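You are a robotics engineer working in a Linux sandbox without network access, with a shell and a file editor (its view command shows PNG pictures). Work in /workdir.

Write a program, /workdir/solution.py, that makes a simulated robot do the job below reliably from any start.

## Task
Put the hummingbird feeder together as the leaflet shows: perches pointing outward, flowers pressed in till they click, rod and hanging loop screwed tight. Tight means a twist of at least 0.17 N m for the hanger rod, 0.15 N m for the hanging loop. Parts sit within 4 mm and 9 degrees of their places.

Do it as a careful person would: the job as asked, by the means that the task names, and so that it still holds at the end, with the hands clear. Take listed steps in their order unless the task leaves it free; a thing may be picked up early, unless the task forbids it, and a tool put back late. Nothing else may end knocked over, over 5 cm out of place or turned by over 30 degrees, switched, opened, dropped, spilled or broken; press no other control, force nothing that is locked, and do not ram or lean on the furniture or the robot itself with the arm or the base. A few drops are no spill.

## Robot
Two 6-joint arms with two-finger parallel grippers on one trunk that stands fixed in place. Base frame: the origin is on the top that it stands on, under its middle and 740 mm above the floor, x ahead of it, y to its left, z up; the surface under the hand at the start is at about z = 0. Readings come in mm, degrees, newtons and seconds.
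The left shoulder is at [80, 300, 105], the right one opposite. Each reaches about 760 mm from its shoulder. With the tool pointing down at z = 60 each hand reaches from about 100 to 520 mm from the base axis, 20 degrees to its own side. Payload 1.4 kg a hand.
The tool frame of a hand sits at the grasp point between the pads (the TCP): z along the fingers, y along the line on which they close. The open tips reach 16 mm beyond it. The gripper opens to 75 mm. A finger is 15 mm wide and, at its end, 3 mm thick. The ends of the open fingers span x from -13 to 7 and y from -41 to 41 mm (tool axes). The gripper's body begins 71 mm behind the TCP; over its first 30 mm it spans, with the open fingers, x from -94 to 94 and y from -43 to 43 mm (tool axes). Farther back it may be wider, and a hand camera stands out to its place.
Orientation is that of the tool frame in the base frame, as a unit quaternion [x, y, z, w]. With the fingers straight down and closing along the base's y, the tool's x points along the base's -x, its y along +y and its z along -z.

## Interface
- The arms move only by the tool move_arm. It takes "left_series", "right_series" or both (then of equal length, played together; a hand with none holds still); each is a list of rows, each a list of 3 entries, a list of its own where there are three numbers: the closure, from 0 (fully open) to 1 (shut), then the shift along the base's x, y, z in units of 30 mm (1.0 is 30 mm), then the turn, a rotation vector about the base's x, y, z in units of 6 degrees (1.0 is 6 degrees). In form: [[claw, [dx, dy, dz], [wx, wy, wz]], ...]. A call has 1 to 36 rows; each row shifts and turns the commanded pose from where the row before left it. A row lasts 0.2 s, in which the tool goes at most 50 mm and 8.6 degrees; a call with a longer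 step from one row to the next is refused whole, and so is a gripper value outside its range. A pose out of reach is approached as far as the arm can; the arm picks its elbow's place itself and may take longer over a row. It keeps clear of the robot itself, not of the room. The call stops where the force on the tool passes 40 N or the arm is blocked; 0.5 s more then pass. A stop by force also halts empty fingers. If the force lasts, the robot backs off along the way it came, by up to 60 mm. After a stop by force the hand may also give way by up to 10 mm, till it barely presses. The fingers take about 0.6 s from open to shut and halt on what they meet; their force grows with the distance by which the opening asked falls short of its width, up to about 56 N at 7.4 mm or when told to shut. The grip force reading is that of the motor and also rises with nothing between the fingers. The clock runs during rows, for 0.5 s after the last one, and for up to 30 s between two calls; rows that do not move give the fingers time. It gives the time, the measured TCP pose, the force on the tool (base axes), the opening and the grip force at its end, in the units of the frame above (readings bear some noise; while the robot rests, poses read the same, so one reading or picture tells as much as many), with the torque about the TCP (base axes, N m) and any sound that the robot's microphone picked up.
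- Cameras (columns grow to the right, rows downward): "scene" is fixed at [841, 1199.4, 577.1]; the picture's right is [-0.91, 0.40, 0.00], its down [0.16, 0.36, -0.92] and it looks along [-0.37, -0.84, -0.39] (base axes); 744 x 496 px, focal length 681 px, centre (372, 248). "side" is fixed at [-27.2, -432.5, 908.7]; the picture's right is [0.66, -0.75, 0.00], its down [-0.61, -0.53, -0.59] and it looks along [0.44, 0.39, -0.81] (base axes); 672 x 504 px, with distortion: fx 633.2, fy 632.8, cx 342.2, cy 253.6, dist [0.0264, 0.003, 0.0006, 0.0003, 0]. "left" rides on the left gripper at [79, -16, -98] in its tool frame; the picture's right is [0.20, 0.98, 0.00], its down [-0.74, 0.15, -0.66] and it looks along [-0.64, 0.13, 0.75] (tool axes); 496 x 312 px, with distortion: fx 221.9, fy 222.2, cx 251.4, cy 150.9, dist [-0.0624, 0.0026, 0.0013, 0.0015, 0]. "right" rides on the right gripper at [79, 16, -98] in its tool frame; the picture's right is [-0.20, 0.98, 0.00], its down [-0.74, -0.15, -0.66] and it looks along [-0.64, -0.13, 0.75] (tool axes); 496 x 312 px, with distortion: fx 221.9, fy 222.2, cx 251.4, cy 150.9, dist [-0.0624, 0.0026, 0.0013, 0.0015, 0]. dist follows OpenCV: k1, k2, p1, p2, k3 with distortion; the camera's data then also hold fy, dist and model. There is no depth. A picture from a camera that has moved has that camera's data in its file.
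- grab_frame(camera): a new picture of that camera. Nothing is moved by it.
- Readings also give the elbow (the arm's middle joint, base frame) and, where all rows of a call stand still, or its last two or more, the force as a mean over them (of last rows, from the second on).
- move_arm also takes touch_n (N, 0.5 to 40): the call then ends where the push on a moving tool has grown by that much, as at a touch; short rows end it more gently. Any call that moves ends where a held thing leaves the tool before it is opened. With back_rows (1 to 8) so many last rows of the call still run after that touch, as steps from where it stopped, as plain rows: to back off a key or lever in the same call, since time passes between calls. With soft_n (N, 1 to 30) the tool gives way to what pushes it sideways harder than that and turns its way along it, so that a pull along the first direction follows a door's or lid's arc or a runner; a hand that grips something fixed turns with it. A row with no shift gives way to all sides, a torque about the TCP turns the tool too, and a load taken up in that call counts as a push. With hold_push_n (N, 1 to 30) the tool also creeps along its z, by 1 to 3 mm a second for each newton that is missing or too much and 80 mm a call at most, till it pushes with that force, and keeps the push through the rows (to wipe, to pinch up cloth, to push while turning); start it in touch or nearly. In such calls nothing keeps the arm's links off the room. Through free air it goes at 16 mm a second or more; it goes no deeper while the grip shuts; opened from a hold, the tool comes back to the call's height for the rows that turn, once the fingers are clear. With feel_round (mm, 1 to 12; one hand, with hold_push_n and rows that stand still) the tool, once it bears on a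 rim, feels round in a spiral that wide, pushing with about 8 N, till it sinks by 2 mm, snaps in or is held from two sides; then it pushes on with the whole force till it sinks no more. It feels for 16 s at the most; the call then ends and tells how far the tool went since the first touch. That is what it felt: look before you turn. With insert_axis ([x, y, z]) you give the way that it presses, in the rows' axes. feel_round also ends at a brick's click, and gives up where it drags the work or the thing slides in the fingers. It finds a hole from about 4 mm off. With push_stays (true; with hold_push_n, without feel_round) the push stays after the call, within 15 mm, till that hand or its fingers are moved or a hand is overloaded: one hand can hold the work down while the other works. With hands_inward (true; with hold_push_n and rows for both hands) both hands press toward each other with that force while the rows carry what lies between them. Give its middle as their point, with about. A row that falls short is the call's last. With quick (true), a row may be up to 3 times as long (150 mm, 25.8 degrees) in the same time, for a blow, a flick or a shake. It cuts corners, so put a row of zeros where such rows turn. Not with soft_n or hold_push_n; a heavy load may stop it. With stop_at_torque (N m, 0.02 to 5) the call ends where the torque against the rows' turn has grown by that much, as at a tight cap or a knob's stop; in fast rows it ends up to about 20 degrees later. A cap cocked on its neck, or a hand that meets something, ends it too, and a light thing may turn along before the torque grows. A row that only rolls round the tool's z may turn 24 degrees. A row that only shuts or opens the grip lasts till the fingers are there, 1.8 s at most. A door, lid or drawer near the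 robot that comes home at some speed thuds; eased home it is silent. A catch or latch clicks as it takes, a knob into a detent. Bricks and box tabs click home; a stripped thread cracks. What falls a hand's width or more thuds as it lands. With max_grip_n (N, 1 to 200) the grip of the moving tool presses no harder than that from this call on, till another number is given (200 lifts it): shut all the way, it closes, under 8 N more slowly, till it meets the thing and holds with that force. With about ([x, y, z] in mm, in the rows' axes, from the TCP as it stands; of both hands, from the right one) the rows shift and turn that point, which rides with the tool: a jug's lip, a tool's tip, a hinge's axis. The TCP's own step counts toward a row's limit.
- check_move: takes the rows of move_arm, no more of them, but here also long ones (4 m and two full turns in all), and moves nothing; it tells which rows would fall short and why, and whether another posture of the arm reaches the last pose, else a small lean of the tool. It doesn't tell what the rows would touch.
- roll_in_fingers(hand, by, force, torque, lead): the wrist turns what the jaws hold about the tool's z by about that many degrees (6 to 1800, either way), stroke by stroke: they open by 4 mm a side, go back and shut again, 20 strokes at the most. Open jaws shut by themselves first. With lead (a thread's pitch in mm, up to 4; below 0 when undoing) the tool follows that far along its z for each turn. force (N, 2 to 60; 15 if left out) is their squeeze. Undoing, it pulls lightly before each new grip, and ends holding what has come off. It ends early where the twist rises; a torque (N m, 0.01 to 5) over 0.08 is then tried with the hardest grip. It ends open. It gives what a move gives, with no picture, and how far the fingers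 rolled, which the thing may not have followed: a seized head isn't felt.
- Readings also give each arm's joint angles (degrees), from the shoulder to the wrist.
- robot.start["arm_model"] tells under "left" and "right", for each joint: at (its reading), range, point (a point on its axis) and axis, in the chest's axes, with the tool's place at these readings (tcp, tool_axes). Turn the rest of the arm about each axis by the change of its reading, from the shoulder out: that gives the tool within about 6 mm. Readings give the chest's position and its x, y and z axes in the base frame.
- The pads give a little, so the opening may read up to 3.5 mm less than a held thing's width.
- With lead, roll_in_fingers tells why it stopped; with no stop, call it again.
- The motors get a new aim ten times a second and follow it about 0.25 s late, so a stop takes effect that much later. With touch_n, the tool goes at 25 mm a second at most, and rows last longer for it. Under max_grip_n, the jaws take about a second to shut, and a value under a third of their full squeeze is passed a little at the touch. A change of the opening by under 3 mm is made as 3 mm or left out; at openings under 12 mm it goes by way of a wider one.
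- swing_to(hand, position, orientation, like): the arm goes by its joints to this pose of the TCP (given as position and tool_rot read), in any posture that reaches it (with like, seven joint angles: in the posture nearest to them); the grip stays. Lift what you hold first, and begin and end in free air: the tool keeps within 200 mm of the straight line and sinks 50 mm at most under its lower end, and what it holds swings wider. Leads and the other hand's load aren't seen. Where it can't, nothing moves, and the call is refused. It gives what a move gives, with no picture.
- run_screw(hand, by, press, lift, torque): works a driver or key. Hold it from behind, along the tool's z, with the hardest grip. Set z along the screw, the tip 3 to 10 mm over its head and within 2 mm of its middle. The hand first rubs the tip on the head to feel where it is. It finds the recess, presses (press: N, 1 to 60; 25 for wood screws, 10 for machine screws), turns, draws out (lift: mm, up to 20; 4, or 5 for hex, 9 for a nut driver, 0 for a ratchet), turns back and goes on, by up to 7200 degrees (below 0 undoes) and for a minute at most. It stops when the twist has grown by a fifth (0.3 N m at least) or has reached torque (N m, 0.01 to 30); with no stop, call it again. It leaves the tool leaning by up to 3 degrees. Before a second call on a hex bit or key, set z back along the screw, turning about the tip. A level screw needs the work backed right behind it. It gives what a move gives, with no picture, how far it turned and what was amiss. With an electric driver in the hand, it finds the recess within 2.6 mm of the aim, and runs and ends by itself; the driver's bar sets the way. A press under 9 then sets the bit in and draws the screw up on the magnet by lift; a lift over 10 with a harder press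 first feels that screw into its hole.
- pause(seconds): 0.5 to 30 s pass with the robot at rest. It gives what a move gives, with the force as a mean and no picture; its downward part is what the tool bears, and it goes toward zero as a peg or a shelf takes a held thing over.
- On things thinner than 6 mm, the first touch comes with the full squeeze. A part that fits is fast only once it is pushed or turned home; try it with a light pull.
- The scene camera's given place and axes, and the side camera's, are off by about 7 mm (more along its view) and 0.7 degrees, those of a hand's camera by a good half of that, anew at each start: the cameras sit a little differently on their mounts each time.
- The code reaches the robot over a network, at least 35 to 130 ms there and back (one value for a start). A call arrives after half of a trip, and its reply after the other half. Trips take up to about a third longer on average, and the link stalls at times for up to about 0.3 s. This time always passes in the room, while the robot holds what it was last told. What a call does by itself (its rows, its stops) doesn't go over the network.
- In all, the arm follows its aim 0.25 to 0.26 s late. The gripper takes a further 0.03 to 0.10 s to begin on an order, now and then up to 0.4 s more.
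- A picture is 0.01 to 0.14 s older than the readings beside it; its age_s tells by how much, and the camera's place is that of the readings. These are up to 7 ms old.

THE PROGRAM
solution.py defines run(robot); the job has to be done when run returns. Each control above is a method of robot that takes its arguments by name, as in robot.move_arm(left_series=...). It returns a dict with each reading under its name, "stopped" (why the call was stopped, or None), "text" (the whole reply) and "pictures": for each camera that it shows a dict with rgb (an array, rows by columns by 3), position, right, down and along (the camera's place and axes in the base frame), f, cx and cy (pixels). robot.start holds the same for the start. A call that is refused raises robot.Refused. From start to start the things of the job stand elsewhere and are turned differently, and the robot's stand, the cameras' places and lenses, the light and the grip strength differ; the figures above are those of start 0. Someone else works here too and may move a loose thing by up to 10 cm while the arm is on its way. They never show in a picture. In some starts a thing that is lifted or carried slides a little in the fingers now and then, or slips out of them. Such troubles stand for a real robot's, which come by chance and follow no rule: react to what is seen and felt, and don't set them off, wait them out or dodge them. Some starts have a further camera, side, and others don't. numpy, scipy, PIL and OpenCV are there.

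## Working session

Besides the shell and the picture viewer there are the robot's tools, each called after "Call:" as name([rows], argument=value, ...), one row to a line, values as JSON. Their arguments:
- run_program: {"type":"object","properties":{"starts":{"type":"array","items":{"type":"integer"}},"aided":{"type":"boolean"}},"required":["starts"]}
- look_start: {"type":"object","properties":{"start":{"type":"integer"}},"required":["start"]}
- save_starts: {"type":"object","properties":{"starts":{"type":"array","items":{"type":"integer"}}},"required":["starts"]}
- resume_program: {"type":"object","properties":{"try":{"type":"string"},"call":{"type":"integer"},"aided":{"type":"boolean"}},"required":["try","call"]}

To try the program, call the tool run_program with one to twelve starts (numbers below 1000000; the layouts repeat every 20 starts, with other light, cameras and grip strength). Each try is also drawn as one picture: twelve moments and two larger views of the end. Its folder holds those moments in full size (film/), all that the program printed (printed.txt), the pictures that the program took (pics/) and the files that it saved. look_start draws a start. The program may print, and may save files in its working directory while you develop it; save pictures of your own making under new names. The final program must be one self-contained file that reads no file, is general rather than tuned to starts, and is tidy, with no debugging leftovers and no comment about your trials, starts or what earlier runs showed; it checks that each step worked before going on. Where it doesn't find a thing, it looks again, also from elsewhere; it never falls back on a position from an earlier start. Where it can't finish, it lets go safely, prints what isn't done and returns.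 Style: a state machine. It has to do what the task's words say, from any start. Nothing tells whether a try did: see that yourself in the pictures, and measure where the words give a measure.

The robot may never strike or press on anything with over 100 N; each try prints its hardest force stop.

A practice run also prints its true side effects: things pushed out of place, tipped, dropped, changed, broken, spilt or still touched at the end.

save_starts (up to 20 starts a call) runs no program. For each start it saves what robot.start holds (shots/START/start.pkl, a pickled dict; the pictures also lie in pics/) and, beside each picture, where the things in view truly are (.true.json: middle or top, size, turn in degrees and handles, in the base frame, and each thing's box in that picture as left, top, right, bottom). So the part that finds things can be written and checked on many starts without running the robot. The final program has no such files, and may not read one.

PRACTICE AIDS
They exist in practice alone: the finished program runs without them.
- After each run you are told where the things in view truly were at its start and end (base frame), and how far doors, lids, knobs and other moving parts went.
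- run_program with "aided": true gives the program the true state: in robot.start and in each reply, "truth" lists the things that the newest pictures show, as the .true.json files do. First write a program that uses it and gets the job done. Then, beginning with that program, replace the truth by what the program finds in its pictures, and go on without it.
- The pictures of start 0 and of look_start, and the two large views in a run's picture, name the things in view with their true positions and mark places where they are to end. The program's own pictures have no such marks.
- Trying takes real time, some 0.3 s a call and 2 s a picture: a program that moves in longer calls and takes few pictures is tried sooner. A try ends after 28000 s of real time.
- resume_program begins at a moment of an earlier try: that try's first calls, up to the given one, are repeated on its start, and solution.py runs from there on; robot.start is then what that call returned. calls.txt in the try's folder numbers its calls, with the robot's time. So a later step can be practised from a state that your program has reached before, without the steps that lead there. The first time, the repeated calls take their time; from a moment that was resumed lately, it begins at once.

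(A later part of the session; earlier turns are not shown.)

```bash
cd /workdir; ls; ls src; wc -l src/*
```

```text
build.sh
pics
runs
shots
solution.py
src
start0
tmp
__pycache__
e0.py
e1.py
e2.py
e3.py
e4.py
kin0.py
p00_head.py
p10_mesh.py
p15_parts.py
p20_view.py
p30_body.py
p40_arm.py
p50_world.py
p60_calib.py
p70_find.py
p75_feeder.py
p80_plan.py
p90_job.py
      0 src/__pycache__
     19 src/e0.py
     43 src/e1.py
     55 src/e2.py
     39 src/e3.py
     43 src/e4.py
     89 src/kin0.py
    114 src/p00_head.py
     98 src/p10_mesh.py
     45 src/p15_parts.py
    326 src/p20_view.py
    130 src/p30_body.py
    224 src/p40_arm.py
    228 src/p50_world.py
    141 src/p60_calib.py
    314 src/p70_find.py
    106 src/p75_feeder.py
    261 src/p80_plan.py
    646 src/p90_job.py
   2921 total
```

```bash
cd /workdir; grep -n -i "grip\|did not close" runs/057_start25/log.txt | head -60
```

```text
2:   grip 75 -> 75.1 g 0.1
3:   grip 75 -> 75.1 g 0.1
17:   grip 75 -> 75.1 g 0.0
20:   grip 26 -> 26.3 g 0.2
25:   grip 0 -> 13.9 g 46.7
33:   grip 38 -> 38.0 g 0.1
39:   grip 75 -> 74.9 g 0.1
42:   grip 25 -> 25.2 g 0.1
46:   grip 0 -> 13.3 g 26.9
111:   grip 37 -> 37.4 g 0.0
119:   grip 75 -> 75.1 g 0.0
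122:   grip 25 -> 25.2 g 0.0
126:   grip 0 -> 13.3 g 27.2
153:   grip 37 -> 37.3 g 0.0
161:   grip 75 -> 75.1 g 0.1
164:   grip 25 -> 25.4 g 0.1
168:   grip 0 -> 13.3 g 27.0
185:   grip 37 -> 37.4 g 0.0
193:   grip 75 -> 75.1 g 0.1
196:   grip 20 -> 19.6 g 0.1
200:   grip 0 -> 13.0 g 33.1
201:  TROUBLE the fingers did not close on the perch as they should
204:   grip 25 -> 24.8 g 0.1
207:   grip 75 -> 74.7 g 0.2
208:   grip 75 -> 75.1 g 0.0
215:   grip 75 -> 74.7 g 0.1
218:   grip 20 -> 20.3 g 0.1
222:   grip 0 -> 13.0 g 32.7
223:  TROUBLE the fingers did not close on the perch as they should
226:   grip 25 -> 24.8 g 0.1
229:   grip 75 -> 75.1 g 0.0
230:   grip 75 -> 75.1 g 0.1
237:   grip 75 -> 75.1 g 0.0
240:   grip 20 -> 20.2 g 0.1
244:   grip 0 -> 12.8 g 32.2
245:  TROUBLE the fingers did not close on the perch as they should
248:   grip 25 -> 24.8 g 0.1
251:   grip 75 -> 75.1 g 0.0
252:   grip 75 -> 75.1 g 0.0
259:   grip 75 -> 75.1 g 0.0
262:   grip 20 -> 19.4 g 0.1
266:   grip 0 -> 12.8 g 32.2
267:  TROUBLE the fingers did not close on the perch as they should
270:   grip 25 -> 24.8 g 0.0
273:   grip 75 -> 74.9 g 0.0
274:   grip 75 -> 75.1 g 0.0
281:   grip 75 -> 74.9 g 0.0
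284:   grip 20 -> 19.6 g 0.1
288:   grip 0 -> 12.8 g 32.6
289:  TROUBLE the fingers did not close on the perch as they should
292:   grip 25 -> 24.8 g 0.2
295:   grip 75 -> 74.9 g 0.0
296:   grip 75 -> 75.1 g 0.0
303:   grip 75 -> 74.9 g 0.0
306:   grip 20 -> 20.2 g 0.0
310:   grip 0 -> 12.8 g 32.1
311:  TROUBLE the fingers did not close on the perch as they should
314:   grip 25 -> 24.7 g 0.0
317:   grip 75 -> 75.1 g 0.0
318:   grip 75 -> 75.1 g 0.0
```

```bash
cd /workdir; cat src/p80_plan.py
```

```text
# ---------------------------------------------------------------- choosing how to hold and where to put
def jaws_at(depth):
    """The tool's pose in the frame of the spot that its pads hold, so deep beyond the TCP."""
    return shift(1 + 0.4 * (9 - depth), 0, -depth)


class Grip:
    """All ways to hold a part at one spot across some directions about an axis, as tool poses in the part's frame.

    The hand leans from that axis by an angle between two leans; a positive one lifts its camera."""

    def __init__(self, kind, spot, across, width, depth=9.0, squeeze=25, leans=(-180, 180), price=0.0, axis=UP):
        self.spot, self.width, self.squeeze, self.price = spot, width, squeeze, price
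        self.axis, self.flat = axis, len(across) <= 4
        pitches = spins(1, np.arange(leans[0], leans[1] + 0.1, 7.5) * DEG)
        tools = np.vstack([pose(align(UP, axis) @ rz(a * DEG) @ DOWNWARD, spot) @ pitches @ jaws_at(depth) for a in across])
        balls = carry(tools, hand_balls(0, width + 5))
        self.tools = tools[(distance_to(kind.solids, balls[..., :3].reshape(-1, 3)).reshape(len(tools), -1) - balls[..., 3]).min(1) > 0.5]

    def squared(self, tool, hold):
        """A hold as the pads enforce it: the part is square to them and midway between them."""
        across = tool[:3, 1] if self.flat else np.cross(np.cross(self.axis, hold[1, :3]), self.axis)
        spot = apply(hold, self.spot)
        return shift(y=-spot[1]) @ turned(hold, align(hold[:3, :3] @ across, Y_AXIS), spot)

    def play(self, T, closing):
        """How far a held part at pose T may be off: it can slide along the pads and swing round the line on which they close."""
        axis = T[:3, :3] @ self.axis
        return spread((2.5, 0.6, 2.5), (0.7, 8, 0.7) if self.flat else (3, 8, 1.5), np.c_[axis, closing, np.cross(axis, closing)])


ALL_ROUND = range(0, 360, 15)
FIRM_GRIPS = {BASIN: [Grip(BASIN, (0, 0, 42), (0, 90, 180, 270), 14, squeeze=45, leans=(-30, 30))],
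              PERCH: [Grip(PERCH, (0, 0, 24), (0, 180), 13.3, squeeze=30), Grip(PERCH, (14.2, 0, 25.9), (90, 270), 41.4, 7, price=2)],
              COVER: [Grip(COVER, (0, 0, 14), ALL_ROUND, 33.5, squeeze=45, leans=(-45, 45))],
              FLOWER: [Grip(FLOWER, (0, 0, 16.6), ALL_ROUND, 30, 11.5, 50, leans=(-22.5, 60))],
              ROD: [Grip(ROD, (0, 0, 89), ALL_ROUND, 5.5, 7, 40, leans=(-37.5, 37.5)), Grip(ROD, (0, 0, 8), ALL_ROUND, 24.2, squeeze=50, price=2),
                    Grip(ROD, (0, 0, 42), ALL_ROUND, 7.5, 8, 45, price=2.5)],
              MOAT: [Grip(MOAT, (0, 0, 11), ALL_ROUND, 49.4, squeeze=45)],
              LOOP: [Grip(LOOP, (0, 0, 7), ALL_ROUND, 19.7, squeeze=40)]}
# Grips that do for laying a part down elsewhere, but not for putting it in.
LOOSE_GRIPS = {PERCH: [Grip(PERCH, (32, y, 25.9), range(0, 360, 30), 5.7, price=4, axis=Y_AXIS * np.sign(y)) for y in (-14, 14)]
               + [Grip(PERCH, (0, 0, 8), (0, 90, 180, 270), 8, squeeze=35, price=2)],
               FLOWER: [Grip(FLOWER, (0, 0, 16.6), ALL_ROUND, 30, 11.5, 50), Grip(FLOWER, (0, 0, 6), ALL_ROUND, 8, 11, price=1)],
               MOAT: [Grip(MOAT, (0, 23.2, 13), (0, 180), 3, leans=(-30, 30), price=6)],
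               LOOP: [Grip(LOOP, (0, 0, 32.4), ALL_ROUND, 32.4, 11, 40, price=4, axis=Y_AXIS)]
               + [Grip(LOOP, (0, 0, 32.4) + ry(a * DEG) @ (0, 0, 13.65), (a, a + 180), 5.1, 11, 40, price=5, axis=Y_AXIS) for a in (-90, -45, 45, 90)]}
LIFT, SLACK = 35.0, 12.0   # how high a thing is lifted straight up; how much wider than it the jaws open
BASIN_WEIGHT = 11.0


def reach_cost(arm, tools, width, rise):
    """How awkward it is for an arm to come straight down to each of some tool poses, and to see there; infinite where it can't."""
    cost, balls = np.full(tools.shape[:-2], np.inf), hand_balls(arm.side, width)
    fair = tools[..., 2, 2] < -0.15
    fair[fair] = np.concatenate([(some[:, :3] @ balls[:, :3].T - balls[:, 3]).min(1) + some[:, 3] > 0.3
                                 for some in np.array_split(tools[..., 2, :][fair], fair.sum() // 2000 + 1)])
    tools = tools[fair]
    room = np.minimum(arm.room(arm.reach(tools)), arm.room(arm.reach(shift(z=rise) @ tools)))
    lean, sight = np.arccos(-tools[:, 2, 2].clip(-1, 1)), tools[:, 2, :3] @ unit(arm.mount[:3, 3])
    awkward = 4 * np.exp(-np.maximum(room, 0) / 8) + (lean / (40 * DEG)) ** 2 + (np.maximum(0.55 - sight, 0) / 0.25) ** 2
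    cost[fair] = np.where(room > 3, awkward, np.inf)
    return cost


def crowding(world, arm, tools, width, rise, skip=()):
    """How near an arm comes to things on the way down to each of some tool poses, as a cost."""
    if not len(tools):
        return np.zeros(0)
    room = [world.clearance(arm, arm.reach(shift(z=z) @ tools), hand_balls(arm.side, width), skip, False, 12) for z in (0, 4, 12, 22, rise)]
    return np.where(np.min(room, 0) > 0.3, 5 * np.exp(-np.maximum(np.min(room[1:], 0), 0) / 2.5), np.inf)


def fits(opening, width):
    """Whether the opening of shut fingers suits a width; the pads give a little."""
    return max(width - 5, width / 2) < opening < width + 3.5


def taking_costs(world, arm, thing, grip, tools, below=np.inf):
    """The cost of taking a thing with each of some tool poses in its frame; those above a limit are left infinite."""
    costs = reach_cost(arm, thing.T @ tools, grip.width + SLACK, LIFT) + grip.price
    costs[costs >= below] = np.inf
    costs[costs < below] += crowding(world, arm, thing.T @ tools[costs < below], grip.width + SLACK, LIFT)
    return costs


def cheapest_end(world, arm, thing, tools, prices, grip, rise):
    """The least cost of setting a thing down with the tool at one of some poses, each with its price, and that pose's index."""
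    cost = reach_cost(arm, tools, grip.width + 8, rise) + prices
    order, best = np.argsort(cost)[:min(900, int(np.isfinite(cost).sum()))], (np.inf, None)
    for first in range(0, len(order), 100):
        batch = order[first:first + 100]
        if cost[batch[0]] > best[0] - 0.5:
            break
        total = cost[batch] + crowding(world, arm, tools[batch], grip.width + 8, rise, [thing])
        best = min(best, (total.min(), batch[total.argmin()]), key=lambda pair: pair[0])
    return best


class Move:
    """An arm takes a thing with its tool at a pose in the thing's frame, and brings it to a goal."""

    def __init__(self, cost=np.inf, arm=None, thing=None, grip=None, tool=None, goal=None):
        self.cost, self.arm, self.thing, self.grip, self.tool, self.goal = cost, arm, thing, grip, tool, goal
        self.mounts = False   # whether the goal is the part's seat


def handiest(moves):
    return min(moves, key=lambda move: move.cost, default=Move())


def plan_move(world, thing, goals, prices=None, rise=LIFT, firm=True):
    """The handiest move of a thing to one of some goals, each with its price."""
    best, prices = Move(), np.zeros(len(goals)) if prices is None else prices
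    order = np.argsort(prices)
    for arm, grip in itertools.product(world.arms, FIRM_GRIPS[thing.kind] + ([] if firm else LOOSE_GRIPS.get(thing.kind, []))):
        taking = taking_costs(world, arm, thing, grip, grip.tools, best.cost)
        tools, taking = grip.tools[taking < best.cost], taking[taking < best.cost]
        for some in np.array_split(order, len(goals) * len(tools) // 60000 + 1):
            if len(tools) and len(some) and prices[some[0]] + taking.min() < best.cost - 0.5:
                cost, k = cheapest_end(world, arm, thing, (goals[some, None] @ tools).reshape(-1, 4, 4), (prices[some, None] + taking).ravel(), grip, rise)
                if cost < best.cost:
                    best = Move(cost, arm, thing, grip, tools[k % len(tools)], goals[some[k // len(tools)]])
    return best


def basin_sites(world, basin, own):
    """Poses for the basin that both arms reach well and that leave room all round, with their prices."""
    grid = np.array(list(itertools.product(np.arange(190, 440, 10), np.arange(-150, 151, 10))), float)
    sites = np.vstack([basin.T[None]] + [[pose(rz(heading(basin.T[:3, 0]) + turn * DEG), (x, y, 0)) for x, y in grid] for turn in range(-45, 45, 15)])
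    perch = [(x, y, 0) for x, y in ((82, 10), (82, -10), (98, 18), (98, -18), (120, 0), (120, 22), (120, -22))]
    points = np.vstack([circle(r, 0, r // 3) for r in (12, 32, 52, 72)] + [apply(T, perch) for T in QUARTERS])
    points = points @ sites[:, :3, :3].transpose(0, 2, 1) + sites[:, None, :3, 3]
    room = sample(world.room(on_table(10), own).astype(np.float32), ((points[..., :2] - TABLE[0, 0]) / SPACING)[..., ::-1]).min(1)
    prices = np.where(room > 6, 8 * np.exp(-np.maximum(room, 0) / 12), np.inf) + np.linalg.norm(sites[:, :2, 3] - basin.T[:2, 3], axis=1) / 400
    prices += (np.maximum(260 - sites[:, 0, 3], 0) / 40) ** 2
    for arm in world.arms:
        prices += (np.maximum(np.linalg.norm(sites[:, :2, 3] - arm.foot, axis=1) - 370, 0) / 35) ** 2
    prices[1:] += 1.5
    best = np.argsort(prices)[:30]
    return sites[best], prices[best]


def free_spots(world, thing):
    """Clear places on the table, not far from a thing: some that are handy for either arm, and one for both."""
    room = world.room(on_table(8), [thing]) - thing.kind.size
    clear = (room > 8) * (np.abs(TABLE[..., 1]) < 380) * (TABLE[..., 0] > 140) * (TABLE[..., 0] < 540)
    price = 6 * np.exp(-np.maximum(room, 0) / 25) + np.linalg.norm(TABLE - thing.centre[:2], axis=-1) / 250
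    left, right = (((np.linalg.norm(TABLE - arm.foot, axis=-1) - 300) / 110) ** 2 for arm in world.arms)
    cells = [cell for far, count in ((left, 2), (right, 2), (2 * np.maximum(left, right), 1))
             for cell in peaks(clear / (1 + price + far), 90, 0, count)]
    return np.array([TABLE[cell] for cell in cells]).reshape(-1, 2)


def laid(kind, turns, spots, height):
    """Poses of a part that is turned in some ways, with its lowest point at a height over some spots."""
    poses = turns.copy()
    poses[..., :2, 3] = -(poses[..., :2, :3] @ kind.centre)
    poses[..., 2, 3] = height - (poses[..., 2, :3] @ kind.mesh.V.T).min(-1)
    return np.array([shift(*spot) @ poses for spot in spots])


def lying(ups):
    """Turns about the vertical of a part that has each of some of its directions pointing up."""
    return (spins(2, np.arange(0, 360, 30) * DEG) @ np.array([pose(align(up, UP)) for up in ups])[:, None]).reshape(-1, 4, 4)


def onward_costs(world, thing, poses, goals, rise):
    """For poses in which a part might lie, the cost of the handiest move from there to a goal."""
    shape, poses = poses.shape[:-2], poses.reshape(-1, 4, 4)
    best = np.full(len(poses), np.inf)
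    for arm, grip in itertools.product(world.arms, FIRM_GRIPS[thing.kind]):
        ends = goals[:, None] @ grip.tools
        cost = reach_cost(arm, ends, grip.width + 8, rise)
        ends, cost = ends[cost.argmin(0), np.arange(len(grip.tools))], cost.min(0) + grip.price
        cost[cost < np.inf] += crowding(world, arm, ends[cost < np.inf], grip.width + 8, rise, [thing])
        cost = cost + reach_cost(arm, poses[:, None] @ grip.tools, grip.width + SLACK, LIFT)
        takes, cost = poses @ grip.tools[cost.argmin(1)], cost.min(1)
        cost[cost < np.inf] += crowding(world, arm, takes[cost < np.inf], grip.width + SLACK, LIFT, [thing])
        best = np.minimum(best, cost)
    return best.reshape(shape)


def handy_layouts(world, thing, goals, rise):
    """Ways to lay a part down so that it settles where one move takes it to a goal, with their prices."""
    kind, spots = thing.kind, free_spots(world, thing)
    rests = lying(kind.ups(kind.rests[:kind.handy]))
    tips = np.array([(0, 0, 0)] + [tip for share in (0.5, 1) for tip in circle(share * kind.steady * DEG, 0, 6)])
    poses = laid(kind, np.array([pose(rotation(tip)) @ rests for tip in tips]), spots, 1.5)
    settled = laid(kind, spins(2, np.array([-10, 10]) * DEG)[:, None] @ rests, spots, 0)
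    prices = onward_costs(world, thing, settled, goals, rise).sum(1, keepdims=True) + 2.5 * np.linalg.norm(tips, axis=1)[:, None] / (kind.steady * DEG)
    return poses[prices < np.inf], prices[prices < np.inf]


def toppling(mesh):
    """For many directions that may point up when a part is let go: the one that does once it is at rest, and how far its weight sinks."""
    corners, ups = mesh.V[mesh.F], spread_directions(3000)
    weight = np.average(corners.sum(1) / 4, 0, np.linalg.det(corners))
    height = ((weight - mesh.V) @ ups.T).max(0)
    away, near = cKDTree(ups).query(ups, 19)
    ends = near[np.arange(len(ups)), ((height[near] - height[:, None]) / (away + 1e-9)).argmin(1)]
    for _ in range(8):
        ends = ends[ends]
    return ups, ups[ends], height - height[ends]


def turned_layouts(world, thing):
    """Ways to lay a part down, priced by how handy the rests are that it may topple into, and by how hard it falls."""
    kind, now = thing.kind, thing.T[2, :3]
    starts, ends, falls = toppling(kind.mesh)
    unhandy = np.arccos(np.clip(ends @ kind.ups(kind.rests[:1]).T, -1, 1)).min(1) / DEG
    ups = np.vstack([now, kind.ups(kind.rests), spread_directions(400)])
    chances = np.exp((ups @ starts.T - 1) / (9 * DEG) ** 2)
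    prices = 20 + chances @ (unhandy / 4 + falls / 2) / chances.sum(1)
    useful = (prices <= prices[0]) & (ups @ now > np.cos(115 * DEG))
    poses = laid(kind, lying(ups[useful]), free_spots(world, thing), 1.5)
    return poses.reshape(-1, 4, 4), np.tile(np.repeat(prices[useful], 12), len(poses))


def or_dropped(poses, prices):
    """Adds the same poses a little higher up, for when the fingers reach below the part."""
    return np.vstack([poses, shift(z=7) @ poses]), np.r_[prices, prices + 1.5]


class Stroke:
    """Tool poses, 5 degrees apart and clockwise, through which an arm can turn a thing that stands on the feeder's axis."""

    def __init__(self, arm, headings, tool):
        self.arm, self.first, self.last, self.tool = arm, headings[0], headings[0] - 5 * DEG * (len(headings) - 1), tool

    def at(self, spot, headings):
        return shift(*spot) @ spins(2, np.atleast_1d(headings)) @ self.tool

    def start(self, facing):
        """Where to take hold of a flat thing that has this heading: in line with it, or as near as may be."""
        return self.first if facing is None else min(self.last + (facing - self.last - 0.3) % np.pi + 0.3, self.first)

    def now(self):
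        """The heading at which the hand stands."""
        middle = (self.first + self.last) / 2
        return middle + wrap(heading((self.arm.pose @ inv(self.tool))[:3, 0]) - middle)

    def room(self, facing):
        """How far the hand can turn a thing that it takes in line."""
        room = self.first - self.last if facing is None else (facing - self.last) % np.pi
        return room if room <= self.first - self.last else 0.0


def plan_strokes(world, spot, thread):
    strokes, headings = [], np.arange(180, -180, -5) * DEG
    for arm, lean in itertools.product(world.arms, thread.leans):
        tool = pose(ry(lean * DEG) @ DOWNWARD) @ jaws_at(thread.depth)
        tools = shift(*spot) @ spins(2, headings) @ tool
        fair = np.min([arm.room(arm.reach(shift(z=z) @ tools)) for z in (4, -7)], 0) > 4
        if fair.any():
            fair[fair] = world.clearance(arm, arm.reach(tools[fair]), hand_balls(arm.side, thread.opening), other=False, far=12) > 1
            for first in np.flatnonzero(fair & ~np.roll(fair, 1)):
                strokes.append(Stroke(arm, np.roll(headings, -first)[:np.roll(fair, -first).argmin()], tool))
    return strokes
```

```bash
cd /workdir; cat src/p90_job.py | head -340
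```

```text
# ---------------------------------------------------------------- the job
WANTED = [(COVER, 1), (FLOWER, 4), (MOAT, 1), (ROD, 1), (LOOP, 1), (PERCH, 4)]   # the plainest colours first
WHOLE_TABLE = on_table(10, TABLE[10::10, 10::10]).reshape(-1, 3)
PATIENCE, MOST_STATES = 12, 900   # setbacks in a row without a part gained; states in all
AMPLE, TIGHT, BARELY_TIGHT = 0.4, 0.27, 0.19   # N m: the twist aimed at; what will do; what will do if the pads keep slipping
IDLE_TWIST = 0.06                              # what the motors' friction adds to the reading


class Job:
    """The state machine: each state does one step, checks it and returns the next state."""

    def __init__(self, robot):
        self.robot = robot
        self.arms = [Arm(robot, name) for name in SIDES]
        self.world = World(self.arms)
        self.world.things = [Thing(kind, np.eye(4)) for kind in (UNSEEN_PARTS, UNSEEN_ROD, UNSEEN_LEAFLET)]
        self.feeder = self.move = self.seat = self.stroke = self.lost = None
        self.views, self.leads = [], []   # views that still show how things lie; spots worth a closer look
        self.taps = []                    # by how much the part seemed too high whenever it met the rim of its socket
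        self.missed = None                # where a part was last given up for lost
        self.calibrated = self.sited = self.astray = self.watched = self.home = self.inspected = False
        self.rounds = self.searches = self.setbacks = self.tries = self.turned = self.stalls = self.draws = 0

    def run(self):
        state = self.begin
        for _ in range(MOST_STATES):
            try:
                state = state()
            except (Trouble, self.robot.Refused) as trouble:
                print(f"{state.__name__}: {trouble}")
                self.setbacks += 1
                state = self.recover
            if state is None or self.setbacks > PATIENCE:
                break
        self.stand_down()

    @property
    def step(self):
        return self.feeder.steps_left()[0]

    def decide(self):
        if self.feeder is None:
            return self.find_basin
        if not self.calibrated:
            return self.calibrate_arms
        if self.astray:
            return self.find_feeder_again
        if self.lost:
            return self.stand_back
        if any(arm.load for arm in self.arms):
            return self.line_up if self.move.mounts else self.lay_down
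        if any(len(self.world.all(kind)) < count for kind, count in WANTED):
            return self.search
        if not self.sited:
            return self.choose_site
        if not self.feeder.steps_left():
            return None if self.inspected else self.inspect
        if self.feeder.slack(self.step):
            return self.take_thread if self.step.thread else self.press_flower
        return self.choose_part

    # ------------------------------------------------------------ looking
    def look_from(self, arm, postures):
        self.world.park(self.world.other(arm))
        views = []
        for q in postures:
            self.world.go(arm, q)
            views.append(self.world.look(arm))
        return views

    def survey(self, spots, count):
        """Views down on some spots of the table, by each arm that is near enough."""
        self.rounds += 1
        views = []
        for arm in self.arms:
            near = spots[np.linalg.norm(spots[:, :2] - arm.foot, axis=1) < 660]
            if len(near):
                self.world.park(self.world.other(arm))
                views += self.look_from(arm, lookouts(self.world, arm, near, count, self.rounds))
        return views

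    def close_looks(self, point, count, arm=None, near=190, far=270):
        """Views of a point from different sides."""
        self.rounds += 1
        arm = arm or min(self.arms, key=lambda arm: norm(point[:2] - arm.foot) + 1000 * bool(arm.load))
        self.world.park(self.world.other(arm))
        Q = vantages(self.world, arm, point, near, far, seed=self.rounds)
        Q = Q if len(Q) > 10 else vantages(self.world, arm, point, near, far + 200, 3000, seed=self.rounds)
        return self.look_from(arm, handy(arm, Q, point, count) if len(Q) else [])

    def begin(self):
        for arm in self.arms:
            arm.resync()
            arm.grip(WIDEST)
        return self.decide

    def find_basin(self):
        self.views += self.survey(WHOLE_TABLE, 6)
        for arm in self.arms:
            own = [view for view in self.views if view.arm is arm]
            arm.white = np.median([view.own_white() for view in own], 0) if own else None
            for view in own:
                view.balance(arm.white)
        T = find_basin(self.views, BASIN.mesh)
        if T is None:
            raise Trouble("the basin is not in sight")
        self.feeder = Feeder(self.world, self.world.add(BASIN, T, []))
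        return self.decide

    def calibrate_arms(self):
        """Looks at the basin from all round and learns from that where hands and cameras truly are."""
        basin = self.feeder.basin
        self.rounds += 1
        for arm in reversed(self.arms):
            self.world.park(self.world.other(arm))
            Q = vantages(self.world, arm, basin.centre, 200, 340, 2000, 30, seed=self.rounds)
            self.views += self.look_from(arm, varied(Q, arm.q, 8) if len(Q) else [])
        fingers = {arm: fit_fingers(arm, self.views) for arm in self.arms}
        for _ in range(2):
            seen = [(view, sight_basin(view, BASIN.mesh, basin.T)) for view in self.views]
            sightings = [Sighting(view, basin, found) for view, found in seen if found.score > 0.55 and found.seen > 150]
            if min(sum(s.arm is arm for s in sightings) for arm in self.arms) < 5 or np.median(calibrate(self.arms, sightings, fingers)) > 4:
                self.world.drop(BASIN)
                self.feeder, self.views = None, []
                raise Trouble("the views of the basin do not agree")
            for view in self.views:
                self.world.frame(view)
        self.calibrated = True
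        self.world.explain(self.views)
        return self.take_stock

    def take_stock(self):
        """Finds in the views what has not been found yet."""
        world, self.leads = self.world, []
        for kind, probes, turns in FURNISHINGS:
            if not world.all(kind):
                score, T = find_furnishing(self.views, kind, probes, turns)
                if score > 0.2:
                    views = best_views(self.views, apply(T, kind.centre * (1, 1, 0.3)), 8)
                    world.add(kind, fit(views, kind.mesh, T, spread((6, 6, 0.01), (0.01, 0.01, 3))).T, self.views)
        for kind, count in WANTED:
            doubtful = find_parts(world, self.views, kind, count - len(world.all(kind)), np.interp(self.searches, (1, 5), (0.66, 0.5)))
            self.leads += doubtful[:count - len(world.all(kind))]
        for unseen, found in ((UNSEEN_LEAFLET, world.all(LEAFLET)), (UNSEEN_ROD, world.all(ROD)), (UNSEEN_PARTS, self.decide() != self.search)):
            if found:
                world.drop(unseen)
        return self.decide

    def search(self):
        """Looks again for missing parts: closely where they may be, and now and then over the whole table."""
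        self.searches += 1
        self.setbacks += self.searches > 3
        if self.leads and self.searches % 3:
            views = [view for spot in self.leads for view in self.close_looks(np.r_[spot[:2], 10], 3)]
        else:
            views = self.survey(WHOLE_TABLE, 6)
        self.world.explain(views, (BASIN, COVER) if self.sited else ())
        self.views = (self.views + views)[-40:] if self.searches % 4 else views
        return self.take_stock

    def lose(self, thing, spot):
        """Notes that a thing is not where it was taken to be, so that it is looked for round a spot."""
        self.views, self.leads, self.searches = [], [spot], 0
        if thing is self.feeder.basin:
            self.astray = True
        else:
            self.lost = thing

    def stand_back(self):
        """Takes the hands away from a lost part. Unless it has fallen right into its seat, they keep out of where it may be."""
        thing = self.lost
        with contextlib.suppress(Trouble):
            for arm in self.arms:
                self.world.park(arm)
                arm.grip(WIDEST)
            if thing.place is not None:
                views = self.close_looks(thing.centre, 3, self.move.arm)
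                self.feeder.sight(views)
                found, seated = self.sight_mounted(thing, views)
                if seated and found.score > 0.55:
                    self.lost = None
                    return self.check_part
        self.world.things.remove(thing)
        self.world.things += [Thing(kind, np.eye(4)) for kind in [UNSEEN_PARTS] + [UNSEEN_ROD] * (thing.kind is ROD)]
        self.lost = None
        return self.decide

    def sight_feeder(self, views, others=None, doubt=4.0):
        if not self.feeder.sight(views, others, doubt):
            self.lose(self.feeder.basin, self.feeder.basin.centre)
            raise Trouble("the feeder is not where it was")

    def find_feeder_again(self):
        feeder, middle = self.feeder, self.feeder.basin.centre
        self.searches += 1
        views = self.close_looks(middle, 3, None, 300, 380) if self.searches % 3 else self.survey(WHOLE_TABLE, 4)
        T = find_basin(views, feeder.mesh(), heading(feeder.T[:3, 0]))
        if T is None:
            raise Trouble("the feeder is not in sight")
        feeder.move_to(T)
        self.astray = not feeder.sight(best_views(views, feeder.basin.centre, 3))
        self.sited &= norm(feeder.basin.centre - middle) < 20 or len(feeder.parts(ROD)) > 0
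        return self.decide

    # ------------------------------------------------------------ choosing
    def layouts(self, thing):
        """Ways to put a thing down, as poses and prices; the better sort first."""
        if thing is self.feeder.basin:
            yield basin_sites(self.world, thing, self.feeder.parts())
            return
        if thing.kind is self.step.kind:
            yield or_dropped(*handy_layouts(self.world, thing, self.feeder.goals(self.step), self.step.rise))
        yield or_dropped(*turned_layouts(self.world, thing))

    def plan_laying(self, thing):
        moves = (plan_move(self.world, thing, *layouts, firm=False) for layouts in self.layouts(thing))
        return next((move for move in moves if move.cost < np.inf), Move())

    def choose_site(self):
        """The feeder is built where both hands reach all of it."""
        self.move = self.plan_laying(self.feeder.basin)
        self.sited = self.move.cost == np.inf or gap(self.move.goal, self.feeder.T)[0] < 1
        return self.decide if self.sited else self.approach

    def choose_part(self):
        """Takes the handiest part for the step; if none can go straight on, one is laid better, or what is in its way."""
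        world, step = self.world, self.step
        loose = self.feeder.loose(step.kind)
        self.move = handiest(plan_move(world, thing, self.feeder.goals(step), rise=step.rise) for thing in loose)
        self.move.mounts, self.seat, self.watched, self.tries, self.taps = self.move.cost < np.inf, None, False, 0, []
        if not self.move.mounts:
            self.move = handiest(map(self.plan_laying, loose))
        if self.move.cost == np.inf:
            near = [thing for kind, _ in WANTED for thing in self.feeder.loose(kind)
                    if any(0 < norm(thing.centre - part.centre) < kind.size + 60 for part in loose)]
            self.move = handiest(map(self.plan_laying, near))
        if self.move.cost == np.inf:
            self.lose(loose[0], loose[0].centre)
            raise Trouble(f"there is no way to take the {step.kind.name}")
        return self.approach

    # ------------------------------------------------------------ taking
    def sight_part(self, thing, views):
        """Corrects the pose of a thing that lies on the table; gives it up for lost if it is not there."""
        if thing is self.feeder.basin:
            there = self.feeder.sight(views)
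        else:
            found = refit(views, thing, self.world.meshes_near(thing.centre, thing.kind.size + 20, [thing]))
            found_again = self.missed is not None and norm(self.missed - thing.centre) < 6
            there = found.score > (0.3 if found_again else 0.62)
            thing.T = settled(thing.kind, found.T) if there and found.score > 0.5 else thing.T
        if not there:
            self.missed = thing.centre
            self.lose(thing, thing.centre)
            raise Trouble(f"the {thing.kind.name} is not as it was seen")

    def approach(self):
        world, move = self.world, self.move
        arm, thing, before = move.arm, move.thing, move.thing.T
        Q = arm.reach(np.array([moved(thing.T @ move.tool, height * UP) for height in (65, 50, LIFT)]))
        q = Q[np.argmax(arm.room(Q) > 2)]
        wide = world.clearance(arm, q[None], hand_balls(arm.side, WIDEST), other=False)[0] > 10
        world.park(world.other(arm))
        arm.grip(WIDEST if wide else move.grip.width + SLACK)
        self.views = self.look_from(arm, [q])
        self.sight_part(thing, self.views)
        same = (np.array(gap(before @ move.tool, thing.T @ move.tool)) < (15, 25)).all()
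        return self.grasp if same and taking_costs(world, arm, thing, move.grip, move.tool[None])[0] < np.inf else self.decide

    def grasp(self):
        world, move = self.world, self.move
        arm, thing, grip = move.arm, move.thing, move.grip
        arm.grip(grip.width + SLACK)
        arm.line(moved(thing.T @ move.tool, 20 * UP))
        self.sight_part(thing, [world.look(arm)] + self.views)
        self.views, self.missed, T = [], None, thing.T @ move.tool
        tip = apply(inv(move.tool), grip.spot)
        arm.line(T, 4)
        if apply(arm.pose, tip)[2] > apply(T, tip)[2] + 1.2:
            arm.nod(tip, apply(T, tip)[2])
        arm.grip(0, grip.squeeze)
        if not fits(arm.width, grip.width):
            self.lose(thing, thing.centre)
            raise Trouble(f"the fingers did not close on the {thing.kind.name} as they should")
        arm.load, arm.hold = thing, grip.squared(move.tool, inv(arm.pose) @ thing.T)
        arm.line(moved(T, LIFT * UP), 5, push=np.r_[0, 0, BASIN_WEIGHT * (thing.kind is BASIN), 0, 0, 0])
        self.sight_load(arm, world.look(arm))
        return self.decide

    def sight_load(self, arm, view):
        """Checks that a hand still holds its load, and measures how."""
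        if not fits(arm.width, self.move.grip.width):
            raise Trouble(f"the {arm.load.kind.name} has slipped in the fingers")
        found = fit_held(view, self.move, self.world.meshes_near(arm.pose[:3, 3], 80, [arm.load]))
        if found.score > 0.5:
            hold = inv(arm.pose) @ found.T
            arm.hold = blend(arm.hold, hold, 0.55 if (np.array(gap(hold, arm.hold)) < (1.5, 3)).all() else 1)
        return found.score > 0.5

    # ------------------------------------------------------------ putting down
    def let_go(self, arm, width, rise):
        """Opens the fingers as wide as there is room for, and takes them away without brushing anything."""
        arm.load = None
        if arm.push.any():
            arm.press(0)
        openings = np.minimum(width + np.array([24, 16, 8]), WIDEST)
        costs, paths = zip(*(self.world.way_out(arm, opening, rise) for opening in openings))
        k = int(np.argmin(np.array(costs) + (0, 0.05, 0.1)))
        arm.grip(openings[k])
        arm.follow(paths[k])

    def lay_down(self):
        world, move = self.world, self.move
        arm, thing = move.arm, move.thing
        for goals, prices in self.layouts(thing):
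            k = cheapest_end(world, arm, thing, goals @ inv(arm.hold), prices, move.grip, LIFT)[1]
            if k is not None:
                break
        else:
            raise Trouble(f"there is no place for the {thing.kind.name}")
        self.sight_load(arm, self.look_from(arm, [moved(goals[k], LIFT * UP) @ inv(arm.hold)])[0])
        arm.line(goals[k] @ inv(arm.hold), 4, free=False)
        lowest = apply(arm.hold, thing.kind.mesh.V[apply(arm.pose @ arm.hold, thing.kind.mesh.V)[:, 2].argmin()])
        arm.nod(lowest, apply(goals[k], thing.kind.mesh.V)[:, 2].min() - 1.5)
        thing.T = arm.pose @ arm.hold
        self.let_go(arm, move.grip.width, LIFT)
        if thing is self.feeder.basin:
            self.feeder.move_to(levelled(thing.T))
            self.sited, self.astray = True, not self.feeder.sight(self.close_looks(thing.centre, 2, arm))
        else:
            self.setbacks += 1
            self.lose(thing, thing.centre)
        return self.decide

    # ------------------------------------------------------------ putting together
    def goal(self, above=0.0):
        return moved(self.feeder.parts(self.step.carrier)[0].T @ self.seat, above * UP)

    def height(self, arm):
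        """How far the part in a hand is above its seat."""
```

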